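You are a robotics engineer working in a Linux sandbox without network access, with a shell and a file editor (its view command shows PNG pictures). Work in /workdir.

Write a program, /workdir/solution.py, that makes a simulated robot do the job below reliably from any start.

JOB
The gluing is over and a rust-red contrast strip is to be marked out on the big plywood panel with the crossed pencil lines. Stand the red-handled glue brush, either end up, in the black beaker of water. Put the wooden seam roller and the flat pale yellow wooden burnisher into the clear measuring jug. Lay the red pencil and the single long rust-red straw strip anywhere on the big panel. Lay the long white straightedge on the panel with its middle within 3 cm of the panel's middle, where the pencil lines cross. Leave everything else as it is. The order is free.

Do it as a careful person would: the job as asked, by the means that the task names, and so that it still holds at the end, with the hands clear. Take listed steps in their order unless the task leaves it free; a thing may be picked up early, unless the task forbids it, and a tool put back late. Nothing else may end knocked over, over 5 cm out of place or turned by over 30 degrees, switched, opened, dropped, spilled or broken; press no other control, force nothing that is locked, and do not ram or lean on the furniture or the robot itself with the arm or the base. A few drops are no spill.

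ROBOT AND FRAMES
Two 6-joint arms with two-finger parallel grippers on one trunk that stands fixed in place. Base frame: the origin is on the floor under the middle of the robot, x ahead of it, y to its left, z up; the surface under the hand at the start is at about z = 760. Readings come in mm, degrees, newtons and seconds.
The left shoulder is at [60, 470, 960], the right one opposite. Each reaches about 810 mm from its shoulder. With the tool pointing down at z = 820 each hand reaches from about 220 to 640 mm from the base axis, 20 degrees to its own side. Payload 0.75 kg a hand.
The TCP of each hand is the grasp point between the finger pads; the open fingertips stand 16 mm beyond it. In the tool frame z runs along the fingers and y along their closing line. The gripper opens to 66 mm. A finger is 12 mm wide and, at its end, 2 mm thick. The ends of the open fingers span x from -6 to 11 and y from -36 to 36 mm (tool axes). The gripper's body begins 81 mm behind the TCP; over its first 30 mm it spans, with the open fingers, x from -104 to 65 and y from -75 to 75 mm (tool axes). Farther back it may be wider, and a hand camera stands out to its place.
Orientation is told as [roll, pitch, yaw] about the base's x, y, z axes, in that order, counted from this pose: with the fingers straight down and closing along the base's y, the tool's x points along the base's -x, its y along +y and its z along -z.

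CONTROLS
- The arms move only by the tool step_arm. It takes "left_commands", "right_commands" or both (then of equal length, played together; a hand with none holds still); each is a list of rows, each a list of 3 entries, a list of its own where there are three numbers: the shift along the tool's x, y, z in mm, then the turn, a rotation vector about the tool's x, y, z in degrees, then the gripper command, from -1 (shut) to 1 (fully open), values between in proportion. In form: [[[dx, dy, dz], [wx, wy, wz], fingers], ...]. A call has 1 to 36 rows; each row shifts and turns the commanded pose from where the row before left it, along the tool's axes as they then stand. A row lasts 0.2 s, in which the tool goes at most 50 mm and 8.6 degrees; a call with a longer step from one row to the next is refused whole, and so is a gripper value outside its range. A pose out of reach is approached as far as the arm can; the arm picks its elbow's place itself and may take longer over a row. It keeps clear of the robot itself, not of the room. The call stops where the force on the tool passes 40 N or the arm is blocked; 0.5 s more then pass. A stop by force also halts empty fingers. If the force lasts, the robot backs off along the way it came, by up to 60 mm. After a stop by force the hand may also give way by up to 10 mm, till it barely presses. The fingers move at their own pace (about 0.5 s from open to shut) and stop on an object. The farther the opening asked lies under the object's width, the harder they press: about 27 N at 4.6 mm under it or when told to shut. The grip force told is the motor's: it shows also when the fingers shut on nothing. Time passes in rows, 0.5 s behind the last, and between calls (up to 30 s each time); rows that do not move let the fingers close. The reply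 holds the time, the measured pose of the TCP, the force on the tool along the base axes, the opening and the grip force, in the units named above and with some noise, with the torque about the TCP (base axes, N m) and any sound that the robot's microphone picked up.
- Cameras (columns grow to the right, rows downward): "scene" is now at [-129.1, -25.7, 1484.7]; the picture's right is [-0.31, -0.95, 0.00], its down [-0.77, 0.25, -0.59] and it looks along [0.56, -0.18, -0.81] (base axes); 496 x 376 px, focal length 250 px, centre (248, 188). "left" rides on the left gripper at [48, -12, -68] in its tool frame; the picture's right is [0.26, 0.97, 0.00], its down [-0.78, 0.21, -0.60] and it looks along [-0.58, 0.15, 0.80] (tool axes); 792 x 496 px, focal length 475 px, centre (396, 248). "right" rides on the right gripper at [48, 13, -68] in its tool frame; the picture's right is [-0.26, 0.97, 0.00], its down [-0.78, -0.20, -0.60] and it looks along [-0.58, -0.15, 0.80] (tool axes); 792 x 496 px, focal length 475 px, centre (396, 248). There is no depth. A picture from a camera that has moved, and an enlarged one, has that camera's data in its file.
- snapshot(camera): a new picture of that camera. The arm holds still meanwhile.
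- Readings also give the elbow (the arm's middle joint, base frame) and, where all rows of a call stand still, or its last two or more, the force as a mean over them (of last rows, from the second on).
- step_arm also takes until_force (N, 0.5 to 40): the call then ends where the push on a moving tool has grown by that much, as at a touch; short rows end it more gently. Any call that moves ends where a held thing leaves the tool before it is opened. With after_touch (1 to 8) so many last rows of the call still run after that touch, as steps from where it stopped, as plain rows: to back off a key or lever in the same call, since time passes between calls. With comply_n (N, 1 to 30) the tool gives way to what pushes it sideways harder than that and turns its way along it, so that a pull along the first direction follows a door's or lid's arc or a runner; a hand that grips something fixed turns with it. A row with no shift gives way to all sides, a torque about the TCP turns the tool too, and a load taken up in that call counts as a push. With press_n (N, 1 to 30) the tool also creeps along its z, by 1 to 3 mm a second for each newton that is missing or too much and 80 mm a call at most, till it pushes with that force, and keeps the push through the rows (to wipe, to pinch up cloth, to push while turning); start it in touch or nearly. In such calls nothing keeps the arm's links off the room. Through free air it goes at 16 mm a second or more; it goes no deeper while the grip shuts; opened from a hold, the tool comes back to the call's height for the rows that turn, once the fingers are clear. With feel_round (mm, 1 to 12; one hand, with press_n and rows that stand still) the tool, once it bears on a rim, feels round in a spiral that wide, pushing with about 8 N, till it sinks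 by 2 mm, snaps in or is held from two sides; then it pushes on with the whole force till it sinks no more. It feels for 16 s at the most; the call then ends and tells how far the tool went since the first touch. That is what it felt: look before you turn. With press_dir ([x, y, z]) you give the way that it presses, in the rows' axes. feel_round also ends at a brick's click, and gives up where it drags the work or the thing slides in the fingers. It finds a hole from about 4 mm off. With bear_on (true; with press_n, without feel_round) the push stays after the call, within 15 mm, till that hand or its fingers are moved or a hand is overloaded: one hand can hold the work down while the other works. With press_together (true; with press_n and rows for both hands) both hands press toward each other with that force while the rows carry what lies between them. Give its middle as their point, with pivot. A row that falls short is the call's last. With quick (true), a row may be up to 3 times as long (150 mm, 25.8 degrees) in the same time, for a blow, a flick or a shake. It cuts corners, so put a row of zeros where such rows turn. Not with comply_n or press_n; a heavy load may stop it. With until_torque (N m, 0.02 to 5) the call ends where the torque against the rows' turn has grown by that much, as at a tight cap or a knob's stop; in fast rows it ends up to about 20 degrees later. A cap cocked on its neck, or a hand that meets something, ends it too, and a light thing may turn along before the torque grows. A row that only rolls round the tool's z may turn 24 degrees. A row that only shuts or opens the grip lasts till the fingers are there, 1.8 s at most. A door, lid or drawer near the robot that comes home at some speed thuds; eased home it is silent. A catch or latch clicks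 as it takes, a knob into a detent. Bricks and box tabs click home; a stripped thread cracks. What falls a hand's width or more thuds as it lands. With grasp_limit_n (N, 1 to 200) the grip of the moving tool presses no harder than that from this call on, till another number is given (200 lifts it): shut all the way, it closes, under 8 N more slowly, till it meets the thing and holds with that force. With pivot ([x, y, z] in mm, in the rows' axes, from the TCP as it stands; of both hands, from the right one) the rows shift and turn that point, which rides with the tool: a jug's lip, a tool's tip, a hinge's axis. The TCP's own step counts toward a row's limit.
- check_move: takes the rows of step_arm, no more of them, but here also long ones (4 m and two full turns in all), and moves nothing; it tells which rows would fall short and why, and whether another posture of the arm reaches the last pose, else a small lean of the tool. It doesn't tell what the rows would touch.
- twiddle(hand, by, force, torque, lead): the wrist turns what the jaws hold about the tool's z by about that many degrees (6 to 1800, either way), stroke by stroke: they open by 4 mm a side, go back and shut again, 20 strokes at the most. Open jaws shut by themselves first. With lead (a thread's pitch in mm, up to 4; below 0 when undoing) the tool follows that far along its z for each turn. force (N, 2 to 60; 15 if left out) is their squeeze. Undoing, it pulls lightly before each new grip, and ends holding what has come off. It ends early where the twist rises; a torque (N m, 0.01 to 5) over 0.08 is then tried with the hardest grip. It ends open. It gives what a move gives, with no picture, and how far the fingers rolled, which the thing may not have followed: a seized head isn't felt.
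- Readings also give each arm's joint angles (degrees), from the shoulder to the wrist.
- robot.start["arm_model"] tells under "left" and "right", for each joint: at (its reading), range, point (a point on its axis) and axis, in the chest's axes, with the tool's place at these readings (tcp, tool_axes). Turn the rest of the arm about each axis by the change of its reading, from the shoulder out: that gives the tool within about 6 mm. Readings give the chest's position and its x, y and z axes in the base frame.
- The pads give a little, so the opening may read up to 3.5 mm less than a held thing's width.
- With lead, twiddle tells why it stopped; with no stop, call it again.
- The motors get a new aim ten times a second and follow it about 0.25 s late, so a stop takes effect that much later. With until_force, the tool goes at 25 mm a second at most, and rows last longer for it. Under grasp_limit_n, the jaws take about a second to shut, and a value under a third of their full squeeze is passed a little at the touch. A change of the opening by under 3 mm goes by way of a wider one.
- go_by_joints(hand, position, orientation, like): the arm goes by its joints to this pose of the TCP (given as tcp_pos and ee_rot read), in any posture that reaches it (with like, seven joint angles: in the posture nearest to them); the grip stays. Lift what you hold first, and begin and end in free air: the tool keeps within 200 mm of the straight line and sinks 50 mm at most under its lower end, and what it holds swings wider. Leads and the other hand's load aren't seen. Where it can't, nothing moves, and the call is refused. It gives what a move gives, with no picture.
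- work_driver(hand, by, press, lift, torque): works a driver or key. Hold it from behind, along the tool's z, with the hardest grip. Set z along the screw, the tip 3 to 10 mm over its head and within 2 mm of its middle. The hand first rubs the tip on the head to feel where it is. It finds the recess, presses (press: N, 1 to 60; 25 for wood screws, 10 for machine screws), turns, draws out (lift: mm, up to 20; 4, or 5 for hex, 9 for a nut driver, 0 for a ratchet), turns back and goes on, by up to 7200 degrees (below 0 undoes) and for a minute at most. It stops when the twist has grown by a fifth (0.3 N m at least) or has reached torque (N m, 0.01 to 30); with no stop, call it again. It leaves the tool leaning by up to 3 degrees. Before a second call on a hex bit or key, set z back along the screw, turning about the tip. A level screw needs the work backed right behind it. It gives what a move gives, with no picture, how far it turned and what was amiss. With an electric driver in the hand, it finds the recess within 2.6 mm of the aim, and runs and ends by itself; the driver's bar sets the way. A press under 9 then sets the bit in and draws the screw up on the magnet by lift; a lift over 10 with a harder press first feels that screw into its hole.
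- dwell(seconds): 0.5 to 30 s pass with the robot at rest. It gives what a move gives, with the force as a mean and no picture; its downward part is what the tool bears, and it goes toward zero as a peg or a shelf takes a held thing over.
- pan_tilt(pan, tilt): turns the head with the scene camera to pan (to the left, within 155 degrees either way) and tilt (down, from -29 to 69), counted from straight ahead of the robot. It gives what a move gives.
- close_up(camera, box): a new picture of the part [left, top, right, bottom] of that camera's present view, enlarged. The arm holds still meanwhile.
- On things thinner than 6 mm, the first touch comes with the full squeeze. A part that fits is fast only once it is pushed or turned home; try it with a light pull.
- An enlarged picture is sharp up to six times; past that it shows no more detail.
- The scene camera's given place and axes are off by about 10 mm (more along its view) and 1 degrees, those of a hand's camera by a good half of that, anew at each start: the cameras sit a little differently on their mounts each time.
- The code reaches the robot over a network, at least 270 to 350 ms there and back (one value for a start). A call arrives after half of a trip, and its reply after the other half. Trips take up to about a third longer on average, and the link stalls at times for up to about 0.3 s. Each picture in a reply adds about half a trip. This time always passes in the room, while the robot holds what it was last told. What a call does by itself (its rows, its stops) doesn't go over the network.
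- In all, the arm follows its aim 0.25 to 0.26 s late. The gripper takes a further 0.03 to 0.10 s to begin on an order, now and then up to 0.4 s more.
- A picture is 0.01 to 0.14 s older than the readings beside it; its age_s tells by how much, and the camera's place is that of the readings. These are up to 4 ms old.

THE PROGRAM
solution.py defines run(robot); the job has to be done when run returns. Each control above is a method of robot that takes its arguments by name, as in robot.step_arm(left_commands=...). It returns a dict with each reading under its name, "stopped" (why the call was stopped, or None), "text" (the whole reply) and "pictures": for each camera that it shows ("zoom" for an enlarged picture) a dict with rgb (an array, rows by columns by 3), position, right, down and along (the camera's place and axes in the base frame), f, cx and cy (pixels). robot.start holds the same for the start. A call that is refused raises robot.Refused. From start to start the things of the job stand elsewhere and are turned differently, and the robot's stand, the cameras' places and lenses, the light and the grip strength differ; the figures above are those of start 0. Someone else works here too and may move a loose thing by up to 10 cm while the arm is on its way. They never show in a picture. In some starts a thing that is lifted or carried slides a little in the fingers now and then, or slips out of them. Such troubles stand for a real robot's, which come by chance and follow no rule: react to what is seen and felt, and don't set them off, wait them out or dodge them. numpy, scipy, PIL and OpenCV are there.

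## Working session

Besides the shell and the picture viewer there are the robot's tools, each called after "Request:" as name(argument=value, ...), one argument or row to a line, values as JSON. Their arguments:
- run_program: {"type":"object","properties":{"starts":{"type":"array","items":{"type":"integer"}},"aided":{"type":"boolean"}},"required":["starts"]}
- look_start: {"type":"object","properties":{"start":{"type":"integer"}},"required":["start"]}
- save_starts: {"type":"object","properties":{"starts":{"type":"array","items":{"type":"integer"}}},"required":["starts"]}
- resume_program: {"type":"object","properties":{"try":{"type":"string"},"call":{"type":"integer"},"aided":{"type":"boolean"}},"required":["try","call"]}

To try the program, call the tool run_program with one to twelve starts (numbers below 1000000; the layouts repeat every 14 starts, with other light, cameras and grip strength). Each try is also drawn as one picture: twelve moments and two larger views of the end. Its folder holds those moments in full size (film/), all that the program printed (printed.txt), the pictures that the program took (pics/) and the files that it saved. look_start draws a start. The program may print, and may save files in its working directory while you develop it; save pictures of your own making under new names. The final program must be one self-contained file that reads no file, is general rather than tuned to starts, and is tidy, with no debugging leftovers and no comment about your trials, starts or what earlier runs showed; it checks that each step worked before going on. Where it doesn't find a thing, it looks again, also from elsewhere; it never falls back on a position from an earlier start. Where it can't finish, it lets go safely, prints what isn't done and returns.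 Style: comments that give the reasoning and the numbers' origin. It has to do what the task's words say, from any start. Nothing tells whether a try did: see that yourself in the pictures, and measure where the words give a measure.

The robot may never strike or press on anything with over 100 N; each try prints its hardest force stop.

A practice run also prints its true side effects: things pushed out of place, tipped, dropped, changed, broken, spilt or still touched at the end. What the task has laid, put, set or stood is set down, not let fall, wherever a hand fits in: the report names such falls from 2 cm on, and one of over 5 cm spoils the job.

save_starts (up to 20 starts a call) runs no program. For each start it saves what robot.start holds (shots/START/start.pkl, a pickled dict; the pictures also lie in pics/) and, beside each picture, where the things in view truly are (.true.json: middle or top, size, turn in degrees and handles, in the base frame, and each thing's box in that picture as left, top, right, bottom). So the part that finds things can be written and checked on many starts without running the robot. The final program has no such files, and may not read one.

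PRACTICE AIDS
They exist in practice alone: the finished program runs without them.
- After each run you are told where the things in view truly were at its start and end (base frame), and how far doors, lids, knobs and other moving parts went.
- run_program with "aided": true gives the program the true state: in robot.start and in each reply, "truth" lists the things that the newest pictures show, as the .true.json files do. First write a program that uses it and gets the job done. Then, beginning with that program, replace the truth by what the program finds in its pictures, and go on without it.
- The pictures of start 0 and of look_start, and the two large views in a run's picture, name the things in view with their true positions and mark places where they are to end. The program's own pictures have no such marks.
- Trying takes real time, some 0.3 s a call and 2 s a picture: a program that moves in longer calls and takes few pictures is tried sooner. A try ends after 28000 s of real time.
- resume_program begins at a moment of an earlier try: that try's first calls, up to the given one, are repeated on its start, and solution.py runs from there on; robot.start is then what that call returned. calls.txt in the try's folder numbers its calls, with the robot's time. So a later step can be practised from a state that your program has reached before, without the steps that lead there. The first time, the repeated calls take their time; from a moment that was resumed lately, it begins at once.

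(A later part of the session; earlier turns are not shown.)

```bash
cd /workdir && mkdir -p dev view && cat > dev/summ.py <<'E'
import json,pickle,sys
for s in range(20):
    st=pickle.load(open(f'shots/{s}/start.pkl','rb'))
    T={}
    for c in ['scene','left','right']:
        for t in json.load(open(f'shots/{s}/pics/000_{c}.true.json'))['things']: T[t['name']]=t
    print('---',s, st['left_tcp_pos'],st['right_tcp_pos'],st['head pan, tilt'],st['chest position'], st['pictures']['scene']['f'],st['pictures']['right']['f'])
    for n in sorted(T):
        t=T[n]
        if n.startswith('press p') or 'wheel' in n or 'cap' in n: continue
        print('  ',n[:18].ljust(18),t['centre'],t.get('size',''),t.get('yaw',''),t.get('tilt',''),t.get('foot_top_z',''),t.get('handles',''),t.get('corners',''))
E
python3 dev/summ.py
```

```text
--- 0 [300.1, 470.0, 1142.1] [328.5, -311.9, 1145.6] [-18.3, 54.0] [-0.0, -0.1, 960.1] 249.7 474.9
   black mixing beake [350.0, -320.0, 803.0] [72.0, 70.0, 85.0] 90.0 0 [760.0, 845.0]  
   boxwood burnisher  [367.0, -132.0, 772.0] [151.0, 26.0, 9.0] 160.0 6 [759.0, 784.0]  
   measuring jug      [355.0, 90.0, 832.0] [173.0, 120.0, 145.0] 180.0 0 [760.0, 905.0] [[275.0, 90.0, 840.0]] 
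   pencil             [464.0, -478.0, 764.0] [172.0, 8.0, 8.0] 168.0 4 [760.0, 768.0]  
   pencilled plywood  [549.0, -151.0, 765.0] [250.0, 402.0, 9.0] 135.0 0 [760.0, 769.0]  
   red glue brush     [512.0, -262.0, 773.0] [181.0, 21.0, 8.0] 168.0 0 [769.0, 777.0]  
   rust stock straw   [450.0, -480.0, 760.0]      [[310.0, -473.0, 760.0], [310.0, -482.0, 760.0], [590.0, -488.0, 761.0], [590.0, -479.0, 762.0]]
   trimmed straw wedg [404.0, -217.0, 769.0]      [[329.0, -222.0, 769.0], [330.0, -231.0, 769.0], [478.0, -208.0, 769.0], [478.0, -207.0, 769.0]]
   white glue bottle  [350.0, 300.0, 833.0] [71.0, 71.0, 146.0] 90.0 0 [760.0, 906.0]  
   white straightedge [601.0, -51.0, 773.0] [40.0, 418.0, 8.0] 90.0 0 [769.0, 777.0]  
   wooden seam roller [541.0, -144.0, 782.0] [38.0, 137.0, 26.0] 90.0 1 [768.0, 796.0]  
--- 1 [289.1, 24.8, 1089.9] [304.9, -338.1, 1188.7] [-16.8, 57.0] [-0.1, 0.0, 959.9] 231.7 474.9
   black mixing beake [400.0, -370.0, 803.0] [72.0, 70.0, 85.0] 90.0 0 [760.0, 845.0]  
   boxwood burnisher  [610.0, -133.0, 773.0] [151.0, 26.0, 9.0] 167.0 0 [769.0, 778.0]  
   masking tape roll  [556.0, 39.0, 778.0] [105.0, 105.0, 36.0] 160.0 0 [760.0, 796.0]  
   measuring jug      [405.0, 40.0, 832.0] [173.0, 120.0, 145.0] 180.0 0 [760.0, 905.0] [[325.0, 40.0, 840.0]] 
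   pencil             [497.0, -516.0, 764.0] [172.0, 8.0, 8.0] -17.0 12 [759.0, 768.0]  
   pencilled plywood  [599.0, -201.0, 765.0] [250.0, 402.0, 9.0] 135.0 0 [760.0, 769.0]  
   red glue brush     [563.0, -331.0, 773.0] [181.0, 21.0, 8.0] 96.0 0 [769.0, 777.0]  
   rust stock straw   [500.0, -530.0, 761.0]      [[360.0, -530.0, 760.0], [640.0, -538.0, 762.0], [640.0, -529.0, 762.0], [360.0, -521.0, 760.0]]
   straw sliver       [575.0, 46.0, 761.0]      [[564.0, 68.0, 760.0], [581.0, 22.0, 760.0], [587.0, 24.0, 760.0], [569.0, 70.0, 760.0]]
   trimmed straw wedg [454.0, -267.0, 769.0]      [[379.0, -272.0, 769.0], [380.0, -281.0, 769.0], [528.0, -258.0, 769.0], [528.0, -257.0, 769.0]]
   white glue bottle  [400.0, 250.0, 833.0] [71.0, 71.0, 146.0] 90.0 0 [760.0, 906.0]  
   white straightedge [572.0, -70.0, 773.0] [40.0, 418.0, 8.0] 90.0 0 [769.0, 777.0]  
   wooden seam roller [591.0, -194.0, 782.0] [38.0, 137.0, 26.0] 90.0 1 [768.0, 796.0]  
--- 2 [396.2, 470.2, 1088.1] [306.7, -285.3, 1092.4] [-12.0, 60.1] [0.1, 0.0, 960.1] 218.1 474.9
   black mixing beake [400.0, -370.0, 803.0] [72.0, 70.0, 85.0] 90.0 0 [760.0, 845.0]  
   boxwood burnisher  [433.0, -238.0, 774.0] [151.0, 26.0, 9.0] 180.0 1 [769.0, 778.0]  
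   measuring jug      [405.0, 40.0, 832.0] [173.0, 120.0, 145.0] -180.0 0 [760.0, 905.0] [[325.0, 40.0, 840.0]] 
   pencil             [498.0, -513.0, 764.0] [172.0, 8.0, 8.0] -177.0 0 [760.0, 768.0]  
   pencilled plywood  [599.0, -201.0, 765.0] [250.0, 402.0, 9.0] 135.0 0 [760.0, 769.0]  
   red glue brush     [523.0, -297.0, 773.0] [181.0, 21.0, 8.0] 0.0 0 [769.0, 777.0]  
   rust stock straw   [500.0, -530.0, 760.0]      [[360.0, -522.0, 760.0], [360.0, -531.0, 760.0], [640.0, -537.0, 760.0], [640.0, -528.0, 760.0]]
   trimmed straw wedg [454.0, -267.0, 769.0]      [[379.0, -272.0, 769.0], [380.0, -280.0, 769.0], [528.0, -258.0, 769.0], [528.0, -257.0, 769.0]]
   white glue bottle  [400.0, 250.0, 833.0] [71.0, 71.0, 146.0] 90.0 0 [760.0, 906.0]  
   white straightedge [482.0, -147.0, 773.0] [40.0, 418.0, 8.0] 90.0 0 [769.0, 777.0]  
   wooden seam roller [591.0, -194.0, 782.0] [38.0, 137.0, 26.0] 90.0 1 [768.0, 796.0]  
--- 3 [300.3, 470.1, 1157.8] [256.6, -369.8, 1191.7] [-29.4, 54.4] [0.0, -0.0, 959.9] 203.4 474.9
   black mixing beake [400.0, -420.0, 803.0] [72.0, 70.0, 85.0] 90.0 0 [760.0, 845.0]  
   boxwood burnisher  [418.0, -234.0, 772.0] [151.0, 26.0, 9.0] -10.0 7 [759.0, 784.0]  
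   measuring jug      [405.0, -10.0, 832.0] [173.0, 120.0, 145.0] 180.0 0 [760.0, 905.0] [[325.0, -10.0, 840.0]] 
   pencil             [582.0, -570.0, 764.0] [172.0, 8.0, 8.0] -159.0 14 [759.0, 769.0]  
   pencilled plywood  [599.0, -251.0, 765.0] [250.0, 402.0, 9.0] 135.0 0 [760.0, 769.0]  
   red glue brush     [575.0, -327.0, 773.0] [181.0, 21.0, 8.0] -5.0 0 [769.0, 777.0]  
   rust stock straw   [500.0, -580.0, 761.0]      [[360.0, -572.0, 760.0], [360.0, -581.0, 760.0], [640.0, -588.0, 762.0], [640.0, -579.0, 762.0]]
   white glue bottle  [400.0, 200.0, 833.0] [71.0, 71.0, 146.0] 90.0 0 [760.0, 906.0]  
   white straightedge [572.0, -120.0, 773.0] [40.0, 418.0, 8.0] 90.0 0 [769.0, 777.0]  
   wooden seam roller [591.0, -244.0, 782.0] [38.0, 137.0, 26.0] 90.0 1 [768.0, 796.0]  
--- 4 [396.2, 470.0, 1088.3] [378.2, -327.0, 1091.8] [-15.7, 47.7] [-0.1, -0.1, 960.0] 245.9 474.9
   black mixing beake [350.0, -320.0, 803.0] [72.0, 70.0, 85.0] 90.0 0 [760.0, 845.0]  
   boxwood burnisher  [366.0, -110.0, 764.0] [151.0, 26.0, 9.0] -148.0 0 [760.0, 769.0]  
   measuring jug      [355.0, 90.0, 832.0] [173.0, 120.0, 145.0] 180.0 0 [760.0, 905.0] [[275.0, 90.0, 840.0]] 
   pencil             [495.0, -417.0, 764.0] [172.0, 8.0, 8.0] 172.0 0 [760.0, 768.0]  
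   pencilled plywood  [549.0, -151.0, 765.0] [250.0, 402.0, 9.0] 135.0 0 [760.0, 769.0]  
   red glue brush     [509.0, -267.0, 773.0] [181.0, 21.0, 8.0] -78.0 0 [769.0, 777.0]  
   rust stock straw   [450.0, -480.0, 760.0]      [[310.0, -472.0, 760.0], [310.0, -481.0, 760.0], [590.0, -488.0, 760.0], [590.0, -479.0, 760.0]]
   trimmed straw wedg [404.0, -217.0, 769.0]      [[329.0, -222.0, 769.0], [330.0, -231.0, 769.0], [478.0, -208.0, 769.0], [478.0, -207.0, 769.0]]
   veneer slip        [590.0, -360.0, 760.0] [12.0, 40.0, 1.0] 145.0 0 [760.0, 761.0]  
   white glue bottle  [350.0, 300.0, 833.0] [71.0, 71.0, 146.0] 90.0 0 [760.0, 906.0]  
   white straightedge [522.0, -20.0, 773.0] [40.0, 418.0, 8.0] 90.0 0 [769.0, 777.0]  
   wooden seam roller [541.0, -144.0, 782.0] [38.0, 137.0, 26.0] 90.0 1 [768.0, 796.0]  
--- 5 [396.8, 469.6, 1087.7] [410.8, -426.0, 1091.8] [-30.9, 59.8] [-0.1, 0.1, 959.9] 202.1 474.9
   black mixing beake [350.0, -370.0, 803.0] [72.0, 70.0, 85.0] 90.0 0 [760.0, 845.0]  
   boxwood burnisher  [343.0, -157.0, 764.0] [151.0, 26.0, 9.0] -148.0 0 [760.0, 769.0]  
   masking tape roll  [700.0, -510.0, 886.0] [105.0, 105.0, 36.0] 70.0 0 [868.0, 904.0]  
   measuring jug      [355.0, 40.0, 832.0] [173.0, 120.0, 145.0] 180.0 0 [760.0, 905.0] [[275.0, 40.0, 840.0]] 
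   pencil             [504.0, -515.0, 764.0] [172.0, 8.0, 8.0] -10.0 0 [760.0, 768.0]  
   pencilled plywood  [549.0, -201.0, 765.0] [250.0, 402.0, 9.0] 135.0 0 [760.0, 769.0]  
   red glue brush     [482.0, -300.0, 773.0] [181.0, 21.0, 8.0] -6.0 0 [769.0, 777.0]  
   rust stock straw   [450.0, -530.0, 761.0]      [[310.0, -522.0, 760.0], [310.0, -531.0, 760.0], [590.0, -538.0, 760.0], [590.0, -529.0, 760.0]]
   trimmed straw wedg [404.0, -267.0, 769.0]      [[329.0, -272.0, 769.0], [330.0, -281.0, 769.0], [478.0, -258.0, 769.0], [478.0, -257.0, 769.0]]
   veneer slip        [590.0, -410.0, 760.0] [12.0, 40.0, 1.0] 145.0 0 [760.0, 761.0]  
   white glue bottle  [350.0, 250.0, 833.0] [71.0, 71.0, 146.0] 90.0 0 [760.0, 906.0]  
   white straightedge [467.0, -62.0, 771.0] [40.0, 418.0, 8.0] 90.0 3 [758.0, 784.0]  
   wooden seam roller [541.0, -194.0, 782.0] [38.0, 137.0, 26.0] 90.0 1 [768.0, 796.0]  
--- 6 [300.5, 470.5, 1157.0] [284.4, -307.4, 1161.3] [-22.6, 56.0] [-0.0, -0.1, 960.0] 219.6 474.9
   black mixing beake [350.0, -420.0, 803.0] [72.0, 70.0, 85.0] 90.0 0 [760.0, 845.0]  
   boxwood burnisher  [391.0, -223.0, 773.0] [151.0, 26.0, 9.0] 139.0 7 [760.0, 786.0]  
   measuring jug      [355.0, -10.0, 832.0] [173.0, 120.0, 145.0] -180.0 0 [760.0, 905.0] [[275.0, -10.0, 840.0]] 
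   pencil             [484.0, -571.0, 764.0] [172.0, 8.0, 8.0] 165.0 16 [759.0, 769.0]  
   pencilled plywood  [549.0, -251.0, 765.0] [250.0, 402.0, 9.0] 135.0 0 [760.0, 769.0]  
   red glue brush     [461.0, -320.0, 773.0] [181.0, 21.0, 8.0] -172.0 1 [769.0, 777.0]  
   rust stock straw   [450.0, -580.0, 760.0]      [[310.0, -573.0, 760.0], [310.0, -582.0, 760.0], [590.0, -587.0, 760.0], [590.0, -578.0, 760.0]]
   trimmed straw wedg [404.0, -317.0, 769.0]      [[329.0, -322.0, 769.0], [330.0, -330.0, 769.0], [478.0, -308.0, 769.0], [478.0, -307.0, 769.0]]
   white glue bottle  [350.0, 200.0, 833.0] [71.0, 71.0, 146.0] 90.0 0 [760.0, 906.0]  
   white straightedge [559.0, -120.0, 773.0] [40.0, 418.0, 8.0] 90.0 0 [769.0, 777.0]  
   wooden seam roller [541.0, -244.0, 782.0] [38.0, 137.0, 26.0] 90.0 1 [768.0, 796.0]  
--- 7 [397.1, 470.5, 1136.2] [312.9, -278.8, 1140.3] [-3.4, 57.5] [0.1, 0.1, 959.9] 202.5 474.9
   black mixing beake [350.0, -320.0, 803.0] [72.0, 70.0, 85.0] 90.0 0 [760.0, 845.0]  
   boxwood burnisher  [342.0, -83.0, 769.0] [151.0, 26.0, 9.0] 125.0 4 [760.0, 778.0]  
   measuring jug      [355.0, 90.0, 832.0] [173.0, 120.0, 145.0] 180.0 0 [760.0, 905.0] [[275.0, 90.0, 840.0]] 
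   pencil             [400.0, -482.0, 764.0] [172.0, 8.0, 8.0] -9.0 4 [760.0, 768.0]  
   pencilled plywood  [549.0, -151.0, 765.0] [250.0, 402.0, 9.0] 135.0 0 [760.0, 769.0]  
   red glue brush     [496.0, -388.0, 764.0] [181.0, 21.0, 8.0] 162.0 0 [760.0, 768.0]  
   rust stock straw   [450.0, -480.0, 760.0]      [[310.0, -474.0, 760.0], [310.0, -483.0, 760.0], [590.0, -487.0, 760.0], [590.0, -478.0, 760.0]]
   trimmed straw wedg [404.0, -217.0, 769.0]      [[329.0, -222.0, 769.0], [330.0, -231.0, 769.0], [478.0, -208.0, 769.0], [478.0, -207.0, 769.0]]
   white glue bottle  [350.0, 300.0, 833.0] [71.0, 71.0, 146.0] 90.0 0 [760.0, 906.0]  
   white straightedge [532.0, -11.0, 773.0] [40.0, 418.0, 8.0] 90.0 0 [769.0, 777.0]  
   wooden seam roller [541.0, -144.0, 782.0] [38.0, 137.0, 26.0] 90.0 1 [768.0, 796.0]  
--- 8 [289.2, 28.0, 1089.2] [290.3, -301.2, 1176.1] [-15.8, 50.0] [0.1, 0.1, 959.8] 201.2 474.9
   black mixing beake [350.0, -320.0, 803.0] [72.0, 70.0, 85.0] 90.0 0 [760.0, 845.0]  
   boxwood burnisher  [469.0, -103.0, 773.0] [151.0, 26.0, 9.0] -3.0 0 [769.0, 778.0]  
   masking tape roll  [506.0, 89.0, 778.0] [105.0, 105.0, 36.0] 160.0 0 [760.0, 796.0]  
   measuring jug      [355.0, 90.0, 832.0] [173.0, 120.0, 145.0] 180.0 0 [760.0, 905.0] [[275.0, 90.0, 840.0]] 
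   pencil             [474.0, -428.0, 764.0] [172.0, 8.0, 8.0] 20.0 0 [760.0, 768.0]  
   pencilled plywood  [549.0, -151.0, 765.0] [250.0, 402.0, 9.0] 135.0 0 [760.0, 769.0]  
   red glue brush     [452.0, -200.0, 773.0] [181.0, 21.0, 8.0] -178.0 1 [769.0, 777.0]  
   rust stock straw   [450.0, -480.0, 760.0]      [[310.0, -472.0, 760.0], [310.0, -481.0, 760.0], [590.0, -488.0, 760.0], [590.0, -479.0, 760.0]]
   straw sliver       [525.0, 96.0, 761.0]      [[514.0, 118.0, 760.0], [531.0, 72.0, 760.0], [537.0, 74.0, 760.0], [519.0, 120.0, 760.0]]
   white glue bottle  [350.0, 300.0, 833.0] [71.0, 71.0, 146.0] 90.0 0 [760.0, 906.0]  
   white straightedge [529.0, -37.0, 773.0] [40.0, 418.0, 8.0] 90.0 0 [769.0, 777.0]  
   wooden seam roller [541.0, -144.0, 782.0] [38.0, 137.0, 26.0] 90.0 1 [768.0, 796.0]  
--- 9 [396.5, 470.9, 1132.7] [301.0, -290.8, 1137.2] [-17.0, 53.0] [-0.1, -0.1, 960.1] 222.1 474.9
   black mixing beake [350.0, -320.0, 803.0] [72.0, 70.0, 85.0] 90.0 0 [760.0, 845.0]  
   boxwood burnisher  [381.0, -92.0, 769.0] [151.0, 26.0, 9.0] -162.0 7 [759.0, 779.0]  
   measuring jug      [355.0, 90.0, 832.0] [173.0, 120.0, 145.0] -180.0 0 [760.0, 905.0] [[275.0, 90.0, 840.0]] 
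   pencil             [451.0, -481.0, 764.0] [172.0, 8.0, 8.0] -1.0 10 [759.0, 769.0]  
   pencilled plywood  [549.0, -151.0, 765.0] [250.0, 402.0, 9.0] 135.0 0 [760.0, 769.0]  
   red glue brush     [508.0, -243.0, 773.0] [181.0, 21.0, 8.0] -2.0 0 [769.0, 777.0]  
   rust stock straw   [450.0, -480.0, 760.0]      [[310.0, -472.0, 760.0], [310.0, -481.0, 760.0], [590.0, -488.0, 761.0], [590.0, -479.0, 762.0]]
   trimmed straw wedg [404.0, -217.0, 769.0]      [[329.0, -222.0, 769.0], [330.0, -230.0, 769.0], [478.0, -208.0, 769.0], [478.0, -207.0, 769.0]]
   white glue bottle  [350.0, 300.0, 833.0] [71.0, 71.0, 146.0] 90.0 0 [760.0, 906.0]  
   white straightedge [554.0, -12.0, 773.0] [40.0, 418.0, 8.0] 90.0 0 [769.0, 777.0]  
   wooden seam roller [541.0, -144.0, 782.0] [38.0, 137.0, 26.0] 90.0 1 [768.0, 796.0]  
--- 10 [396.2, 470.3, 1087.4] [376.6, -347.1, 1092.5] [-10.2, 50.1] [-0.1, -0.0, 960.0] 188.7 474.9
   black mixing beake [400.0, -370.0, 803.0] [72.0, 70.0, 85.0] 90.0 0 [760.0, 845.0]  
   boxwood burnisher  [502.0, -170.0, 774.0] [151.0, 26.0, 9.0] 90.0 0 [769.0, 778.0]  
   measuring jug      [405.0, 40.0, 832.0] [173.0, 120.0, 145.0] 180.0 0 [760.0, 905.0] [[325.0, 40.0, 840.0]] 
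   pencil             [507.0, -493.0, 764.0] [172.0, 8.0, 8.0] 149.0 0 [760.0, 768.0]  
   pencilled plywood  [599.0, -201.0, 765.0] [250.0, 402.0, 9.0] 135.0 0 [760.0, 769.0]  
   red glue brush     [557.0, -322.0, 773.0] [181.0, 21.0, 8.0] -10.0 0 [769.0, 777.0]  
   rust stock straw   [500.0, -530.0, 761.0]      [[360.0, -522.0, 760.0], [360.0, -531.0, 760.0], [640.0, -538.0, 762.0], [640.0, -529.0, 762.0]]
   trimmed straw wedg [454.0, -267.0, 769.0]      [[379.0, -272.0, 769.0], [380.0, -281.0, 769.0], [528.0, -258.0, 769.0], [528.0, -257.0, 769.0]]
   veneer slip        [640.0, -410.0, 760.0] [12.0, 40.0, 1.0] 145.0 0 [760.0, 761.0]  
   white glue bottle  [400.0, 250.0, 833.0] [71.0, 71.0, 146.0] 90.0 0 [760.0, 906.0]  
   white straightedge [572.0, -70.0, 773.0] [40.0, 418.0, 8.0] 90.0 0 [769.0, 777.0]  
   wooden seam roller [592.0, -193.0, 782.0] [38.0, 137.0, 26.0] 90.0 1 [768.0, 796.0]  
--- 11 [396.2, 469.6, 1088.7] [317.5, -273.1, 1092.3] [-9.3, 47.7] [-0.1, 0.1, 960.0] 251.4 474.9
   black mixing beake [400.0, -370.0, 803.0] [72.0, 70.0, 85.0] 90.0 0 [760.0, 845.0]  
   boxwood burnisher  [502.0, -170.0, 774.0] [151.0, 26.0, 9.0] 90.0 0 [769.0, 778.0]  
   measuring jug      [413.0, 108.0, 832.0] [173.0, 120.0, 145.0] -4.0 0 [760.0, 905.0] [[493.0, 102.0, 840.0]] 
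   pencil             [464.0, -495.0, 764.0] [172.0, 8.0, 8.0] 177.0 0 [760.0, 768.0]  
   pencilled plywood  [599.0, -201.0, 765.0] [250.0, 402.0, 9.0] 135.0 0 [760.0, 769.0]  
   red glue brush     [560.0, -306.0, 773.0] [181.0, 21.0, 8.0] -23.0 0 [769.0, 777.0]  
   rust stock straw   [500.0, -530.0, 760.0]      [[360.0, -522.0, 760.0], [360.0, -531.0, 760.0], [640.0, -538.0, 760.0], [640.0, -529.0, 760.0]]
   trimmed straw wedg [454.0, -267.0, 769.0]      [[379.0, -272.0, 769.0], [380.0, -281.0, 769.0], [528.0, -258.0, 769.0], [528.0, -257.0, 769.0]]
   white glue bottle  [400.0, 250.0, 833.0] [71.0, 71.0, 146.0] 90.0 0 [760.0, 906.0]  
   white straightedge [572.0, -70.0, 773.0] [40.0, 418.0, 8.0] 90.0 0 [769.0, 777.0]  
   wooden seam roller [592.0, -193.0, 782.0] [38.0, 137.0, 26.0] 90.0 1 [768.0, 796.0]  
--- 12 [396.4, 469.4, 1089.1] [316.8, -315.9, 1092.9] [-13.7, 61.4] [0.2, -0.2, 960.1] 206.1 474.9
   black mixing beake [350.0, -320.0, 803.0] [72.0, 70.0, 85.0] 90.0 0 [760.0, 845.0]  
   boxwood burnisher  [360.0, -148.0, 772.0] [151.0, 26.0, 9.0] 141.0 6 [760.0, 785.0]  
   measuring jug      [355.0, 90.0, 832.0] [173.0, 120.0, 145.0] -180.0 0 [760.0, 905.0] [[275.0, 90.0, 840.0]] 
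   pencil             [365.0, -469.0, 764.0] [172.0, 8.0, 8.0] 5.0 2 [760.0, 768.0]  
   pencilled plywood  [549.0, -151.0, 765.0] [250.0, 402.0, 9.0] 135.0 0 [760.0, 769.0]  
   red glue brush     [541.0, -229.0, 773.0] [181.0, 21.0, 8.0] -23.0 0 [769.0, 777.0]  
   rust stock straw   [450.0, -480.0, 761.0]      [[310.0, -472.0, 760.0], [310.0, -481.0, 760.0], [590.0, -487.0, 760.0], [590.0, -478.0, 760.0]]
   trimmed straw wedg [404.0, -217.0, 769.0]      [[329.0, -222.0, 769.0], [330.0, -230.0, 769.0], [478.0, -208.0, 769.0], [478.0, -207.0, 769.0]]
   white glue bottle  [350.0, 300.0, 833.0] [71.0, 71.0, 146.0] 90.0 0 [760.0, 906.0]  
   white glue dish    [570.0, 250.0, 774.0] [94.0, 92.0, 27.0] 90.0 0 [760.0, 787.0]  
   white straightedge [611.0, -67.0, 773.0] [40.0, 418.0, 8.0] 90.0 0 [769.0, 777.0]  
   wooden seam roller [541.0, -144.0, 782.0] [38.0, 137.0, 26.0] 90.0 1 [768.0, 796.0]  
--- 13 [299.8, 469.3, 1158.3] [289.0, -370.3, 1195.3] [-6.6, 50.6] [0.0, 0.0, 960.1] 249.0 474.9
   black mixing beake [350.0, -320.0, 803.0] [72.0, 70.0, 85.0] 90.0 0 [760.0, 845.0]  
   boxwood burnisher  [344.0, -144.0, 771.0] [151.0, 26.0, 9.0] 153.0 7 [758.0, 784.0]  
   measuring jug      [355.0, 90.0, 832.0] [173.0, 120.0, 145.0] 180.0 0 [760.0, 905.0] [[275.0, 90.0, 840.0]] 
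   pencil             [376.0, -504.0, 764.0] [172.0, 8.0, 8.0] 0.0 0 [760.0, 768.0]  
   pencilled plywood  [549.0, -151.0, 765.0] [250.0, 402.0, 9.0] 135.0 0 [760.0, 769.0]  
   red glue brush     [500.0, -395.0, 764.0] [181.0, 21.0, 8.0] -11.0 0 [760.0, 768.0]  
   rust stock straw   [450.0, -480.0, 760.0]      [[310.0, -472.0, 760.0], [310.0, -481.0, 760.0], [590.0, -488.0, 760.0], [590.0, -479.0, 760.0]]
   white glue bottle  [350.0, 300.0, 833.0] [71.0, 71.0, 146.0] 90.0 0 [760.0, 906.0]  
   white straightedge [522.0, -20.0, 773.0] [40.0, 418.0, 8.0] 90.0 0 [769.0, 777.0]  
   wooden seam roller [541.0, -144.0, 782.0] [38.0, 137.0, 26.0] 90.0 1 [768.0, 796.0]  
--- 14 [396.2, 470.4, 1087.9] [375.7, -351.2, 1092.1] [-3.7, 53.9] [0.0, -0.1, 960.0] 212.7 474.9
   black mixing beake [350.0, -320.0, 803.0] [72.0, 70.0, 85.0] 90.0 0 [760.0, 845.0]  
   boxwood burnisher  [367.0, -132.0, 772.0] [151.0, 26.0, 9.0] 160.0 6 [759.0, 784.0]  
   measuring jug      [355.0, 90.0, 832.0] [173.0, 120.0, 145.0] 180.0 0 [760.0, 905.0] [[275.0, 90.0, 840.0]] 
   pencil             [464.0, -478.0, 764.0] [172.0, 8.0, 8.0] 168.0 4 [760.0, 768.0]  
   pencilled plywood  [549.0, -151.0, 765.0] [250.0, 402.0, 9.0] 135.0 0 [760.0, 769.0]  
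   red glue brush     [512.0, -262.0, 773.0] [181.0, 21.0, 8.0] 168.0 0 [769.0, 777.0]  
   rust stock straw   [450.0, -480.0, 760.0]      [[310.0, -473.0, 760.0], [310.0, -482.0, 760.0], [590.0, -488.0, 761.0], [590.0, -479.0, 762.0]]
   trimmed straw wedg [404.0, -217.0, 769.0]      [[329.0, -222.0, 769.0], [330.0, -231.0, 769.0], [478.0, -208.0, 769.0], [478.0, -207.0, 769.0]]
   veneer slip        [590.0, -360.0, 760.0] [12.0, 40.0, 1.0] 145.0 0 [760.0, 761.0]  
   white glue bottle  [350.0, 300.0, 833.0] [71.0, 71.0, 146.0] 90.0 0 [760.0, 906.0]  
   white straightedge [601.0, -51.0, 773.0] [40.0, 418.0, 8.0] 90.0 0 [769.0, 777.0]  
   wooden seam roller [541.0, -144.0, 782.0] [38.0, 137.0, 26.0] 90.0 1 [768.0, 796.0]  
--- 15 [289.4, 19.7, 1089.6] [371.8, -366.6, 1091.8] [-15.5, 45.2] [-0.0, 0.1, 960.1] 194.8 474.9
   black mixing beake [400.0, -370.0, 803.0] [72.0, 70.0, 85.0] 90.0 0 [760.0, 845.0]  
   boxwood burnisher  [610.0, -133.0, 773.0] [151.0, 26.0, 9.0] 167.0 0 [769.0, 778.0]  
   masking tape roll  [556.0, 39.0, 778.0] [105.0, 105.0, 36.0] 160.0 0 [760.0, 796.0]  
   measuring jug      [405.0, 40.0, 832.0] [173.0, 120.0, 145.0] 180.0 0 [760.0, 905.0] [[325.0, 40.0, 840.0]] 
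   pencil             [497.0, -516.0, 764.0] [172.0, 8.0, 8.0] -17.0 12 [759.0, 768.0]  
   pencilled plywood  [599.0, -201.0, 765.0] [250.0, 402.0, 9.0] 135.0 0 [760.0, 769.0]  
   red glue brush     [563.0, -331.0, 773.0] [181.0, 21.0, 8.0] 96.0 0 [769.0, 777.0]  
   rust stock straw   [500.0, -530.0, 761.0]      [[360.0, -530.0, 760.0], [640.0, -538.0, 762.0], [640.0, -529.0, 762.0], [360.0, -521.0, 760.0]]
   trimmed straw wedg [454.0, -267.0, 769.0]      [[379.0, -272.0, 769.0], [380.0, -281.0, 769.0], [528.0, -258.0, 769.0], [528.0, -257.0, 769.0]]
   veneer slip        [640.0, -410.0, 760.0] [12.0, 40.0, 1.0] 145.0 0 [760.0, 761.0]  
   white glue bottle  [400.0, 250.0, 833.0] [71.0, 71.0, 146.0] 90.0 0 [760.0, 906.0]  
   white straightedge [572.0, -70.0, 773.0] [40.0, 418.0, 8.0] 90.0 0 [769.0, 777.0]  
   wooden seam roller [591.0, -194.0, 782.0] [38.0, 137.0, 26.0] 90.0 1 [768.0, 796.0]  
--- 16 [396.9, 470.1, 1125.1] [302.0, -290.1, 1129.3] [-16.2, 49.3] [-0.0, 0.1, 959.9] 246.3 474.9
   black mixing beake [400.0, -370.0, 803.0] [72.0, 70.0, 85.0] 90.0 0 [760.0, 845.0]  
   boxwood burnisher  [432.0, -238.0, 774.0] [151.0, 26.0, 9.0] 180.0 1 [769.0, 778.0]  
   measuring jug      [405.0, 40.0, 832.0] [173.0, 120.0, 145.0] 180.0 0 [760.0, 905.0] [[325.0, 40.0, 840.0]] 
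   pencil             [498.0, -513.0, 764.0] [172.0, 8.0, 8.0] -177.0 0 [760.0, 768.0]  
   pencilled plywood  [599.0, -201.0, 765.0] [250.0, 402.0, 9.0] 135.0 0 [760.0, 769.0]  
   red glue brush     [522.0, -297.0, 773.0] [181.0, 21.0, 8.0] -1.0 0 [769.0, 777.0]  
   rust stock straw   [500.0, -530.0, 760.0]      [[360.0, -522.0, 760.0], [360.0, -531.0, 760.0], [640.0, -538.0, 760.0], [640.0, -529.0, 760.0]]
   trimmed straw wedg [454.0, -267.0, 769.0]      [[379.0, -272.0, 769.0], [380.0, -281.0, 769.0], [528.0, -258.0, 769.0], [528.0, -257.0, 769.0]]
   white glue bottle  [400.0, 250.0, 833.0] [71.0, 71.0, 146.0] 90.0 0 [760.0, 906.0]  
   white straightedge [482.0, -147.0, 773.0] [40.0, 418.0, 8.0] 90.0 0 [769.0, 777.0]  
   wooden seam roller [591.0, -194.0, 782.0] [38.0, 137.0, 26.0] 90.0 1 [768.0, 796.0]  
--- 17 [396.8, 469.9, 1113.1] [343.3, -458.0, 1116.6] [-9.3, 55.1] [-0.1, 0.0, 960.0] 197.3 474.9
   black mixing beake [400.0, -420.0, 803.0] [72.0, 70.0, 85.0] 90.0 0 [760.0, 845.0]  
   boxwood burnisher  [418.0, -234.0, 772.0] [151.0, 26.0, 9.0] -10.0 7 [759.0, 784.0]  
   measuring jug      [405.0, -10.0, 832.0] [173.0, 120.0, 145.0] 180.0 0 [760.0, 905.0] [[325.0, -10.0, 840.0]] 
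   pencil             [582.0, -570.0, 764.0] [172.0, 8.0, 8.0] -159.0 14 [759.0, 769.0]  
   pencilled plywood  [599.0, -251.0, 765.0] [250.0, 402.0, 9.0] 135.0 0 [760.0, 769.0]  
   red glue brush     [575.0, -327.0, 773.0] [181.0, 21.0, 8.0] -5.0 0 [769.0, 777.0]  
   rust stock straw   [500.0, -580.0, 761.0]      [[360.0, -572.0, 760.0], [360.0, -581.0, 760.0], [640.0, -588.0, 762.0], [640.0, -579.0, 762.0]]
   trimmed straw wedg [454.0, -317.0, 769.0]      [[379.0, -322.0, 769.0], [380.0, -331.0, 769.0], [528.0, -308.0, 769.0], [528.0, -307.0, 769.0]]
   white glue bottle  [400.0, 200.0, 833.0] [71.0, 71.0, 146.0] 90.0 0 [760.0, 906.0]  
   white straightedge [572.0, -120.0, 773.0] [40.0, 418.0, 8.0] 90.0 0 [769.0, 777.0]  
   wooden seam roller [591.0, -244.0, 782.0] [38.0, 137.0, 26.0] 90.0 1 [768.0, 796.0]  
--- 18 [289.5, 24.1, 1090.1] [426.5, -410.6, 1091.7] [-12.3, 63.1] [0.0, -0.1, 959.9] 210.5 474.9
   black mixing beake [350.0, -320.0, 803.0] [72.0, 70.0, 85.0] 90.0 0 [760.0, 845.0]  
   boxwood burnisher  [366.0, -110.0, 764.0] [151.0, 26.0, 9.0] -148.0 0 [760.0, 769.0]  
   long teal straw    [728.0, -483.0, 892.0]      [[664.0, -471.0, 761.0], [805.0, -511.0, 1013.0], [808.0, -503.0, 1012.0], [667.0, -463.0, 760.0]]
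   masking tape roll  [506.0, 90.0, 814.0] [105.0, 105.0, 36.0] -70.0 0 [796.0, 832.0]  
   measuring jug      [355.0, 90.0, 832.0] [173.0, 120.0, 145.0] 180.0 0 [760.0, 905.0] [[275.0, 90.0, 840.0]] 
   pencil             [495.0, -417.0, 764.0] [172.0, 8.0, 8.0] 172.0 0 [760.0, 768.0]  
   pencilled plywood  [549.0, -151.0, 765.0] [250.0, 402.0, 9.0] 135.0 0 [760.0, 769.0]  
   red glue brush     [509.0, -267.0, 773.0] [181.0, 21.0, 8.0] -78.0 0 [769.0, 777.0]  
   rust stock straw   [450.0, -480.0, 760.0]      [[310.0, -472.0, 760.0], [310.0, -481.0, 760.0], [590.0, -488.0, 760.0], [590.0, -479.0, 760.0]]
   white straightedge [522.0, -20.0, 773.0] [40.0, 418.0, 8.0] 90.0 0 [769.0, 777.0]  
   wooden seam roller [541.0, -144.0, 782.0] [38.0, 137.0, 26.0] 90.0 1 [768.0, 796.0]  
--- 19 [396.5, 469.6, 1088.1] [381.5, -434.2, 1092.1] [-28.0, 60.6] [0.0, 0.1, 960.0] 226.0 474.9
   black mixing beake [350.0, -370.0, 803.0] [72.0, 70.0, 85.0] 90.0 0 [760.0, 845.0]  
   boxwood burnisher  [343.0, -157.0, 764.0] [151.0, 26.0, 9.0] -148.0 0 [760.0, 769.0]  
   masking tape roll  [700.0, -510.0, 886.0] [105.0, 105.0, 36.0] 70.0 0 [868.0, 904.0]  
   measuring jug      [355.0, 40.0, 832.0] [173.0, 120.0, 145.0] 180.0 0 [760.0, 905.0] [[275.0, 40.0, 840.0]] 
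   pencil             [504.0, -515.0, 764.0] [172.0, 8.0, 8.0] -10.0 0 [760.0, 768.0]  
   pencilled plywood  [549.0, -201.0, 765.0] [250.0, 402.0, 9.0] 135.0 0 [760.0, 769.0]  
   red glue brush     [482.0, -300.0, 773.0] [181.0, 21.0, 8.0] -6.0 0 [769.0, 777.0]  
   rust stock straw   [450.0, -530.0, 761.0]      [[310.0, -522.0, 760.0], [310.0, -531.0, 760.0], [590.0, -538.0, 760.0], [590.0, -529.0, 760.0]]
   trimmed straw wedg [404.0, -267.0, 769.0]      [[329.0, -272.0, 769.0], [330.0, -281.0, 769.0], [478.0, -258.0, 769.0], [478.0, -257.0, 769.0]]
   veneer slip        [590.0, -410.0, 760.0] [12.0, 40.0, 1.0] 145.0 0 [760.0, 761.0]  
   white glue bottle  [350.0, 250.0, 833.0] [71.0, 71.0, 146.0] 90.0 0 [760.0, 906.0]  
   white straightedge [467.0, -62.0, 771.0] [40.0, 418.0, 8.0] 90.0 3 [758.0, 784.0]  
   wooden seam roller [541.0, -194.0, 782.0] [38.0, 137.0, 26.0] 90.0 1 [768.0, 796.0]  
```

```bash
cd /workdir && cat > dev/mont.py <<'E'
import cv2,numpy as np,sys
def mont(ims,cols):
    h=max(i.shape[0] for i in ims); w=max(i.shape[1] for i in ims)
    rows=(len(ims)+cols-1)//cols
    o=np.zeros((rows*h,cols*w,3),np.uint8)
    for k,i in enumerate(ims): o[k//cols*h:k//cols*h+i.shape[0],k%cols*w:k%cols*w+i.shape[1]]=i
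    return o
if __name__=='__main__':
    out=sys.argv[1]; cols=int(sys.argv[2]); sc=float(sys.argv[3])
    ims=[]
    for f in sys.argv[4:]:
        i=cv2.imread(f); i=cv2.resize(i,None,fx=sc,fy=sc,interpolation=cv2.INTER_AREA if sc<1 else cv2.INTER_CUBIC)
        cv2.putText(i,f[-28:],(4,14),0,0.45,(0,255,255),1); ims.append(i)
    cv2.imwrite(out,mont(ims,cols))
E
python3 dev/mont.py view/a.png 4 1 $(for i in 0 1 2 3 4 5 6 7 8 9 10 11 12 13 14 15; do echo shots/$i/pics/000_scene.png; done)
```

```text
(no output)
```

View /workdir/view/a.png

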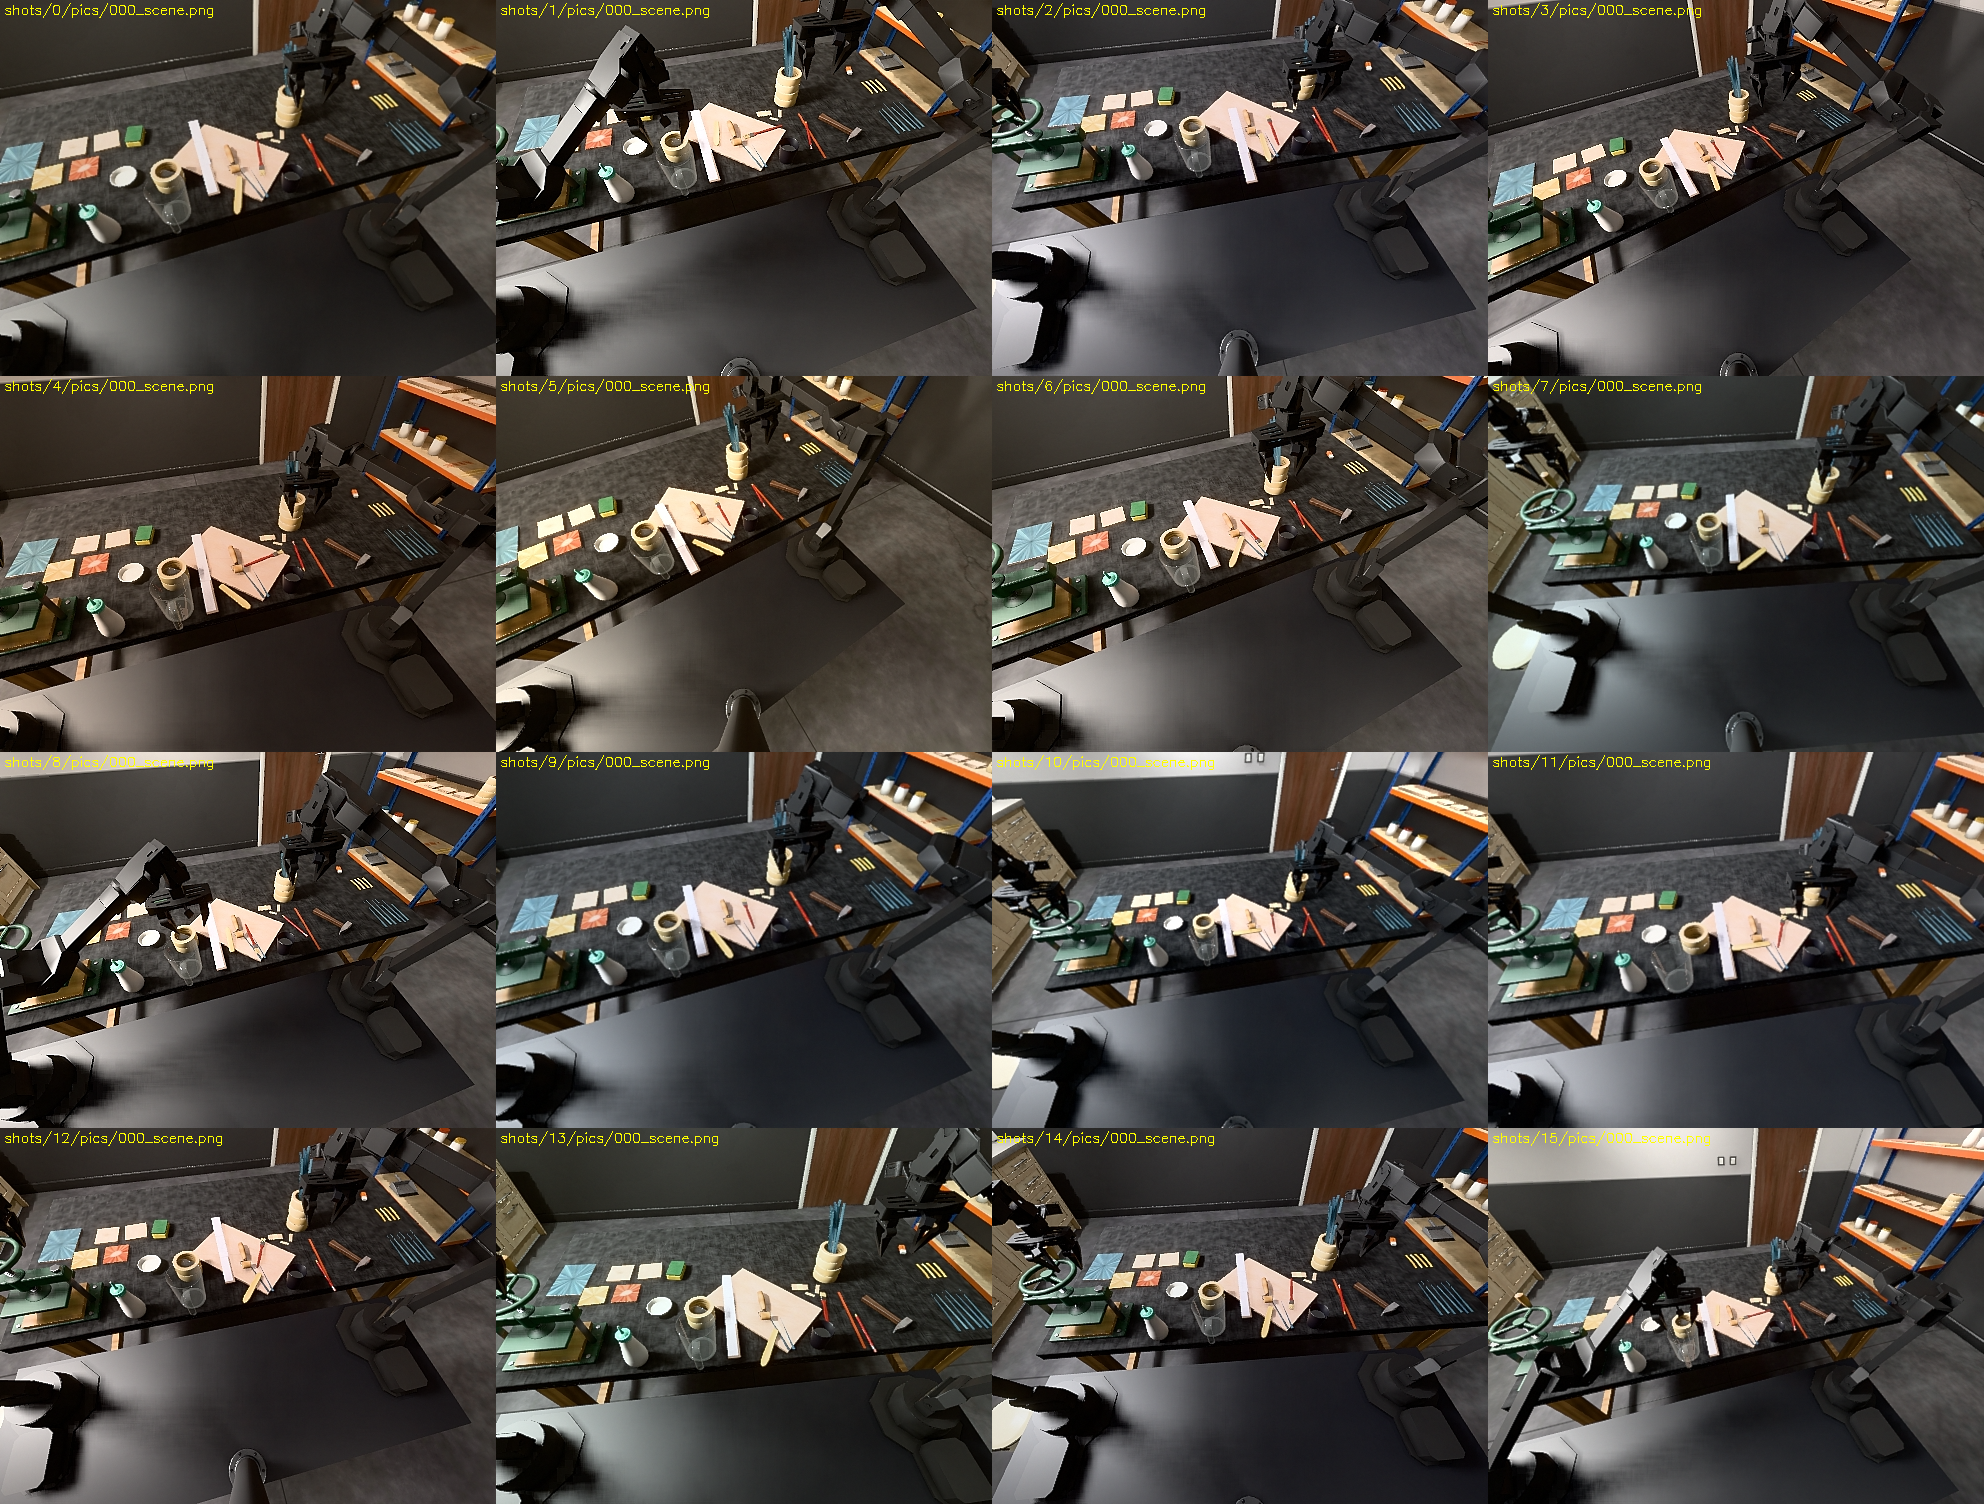

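```bash
cd /workdir && python3 dev/mont.py view/a.png 3 0.8 $(for i in 1 2 3 4 5 6 7 8 9 10 11 12; do echo shots/$i/pics/000_right.png; done)
```

```text
(no output)
```

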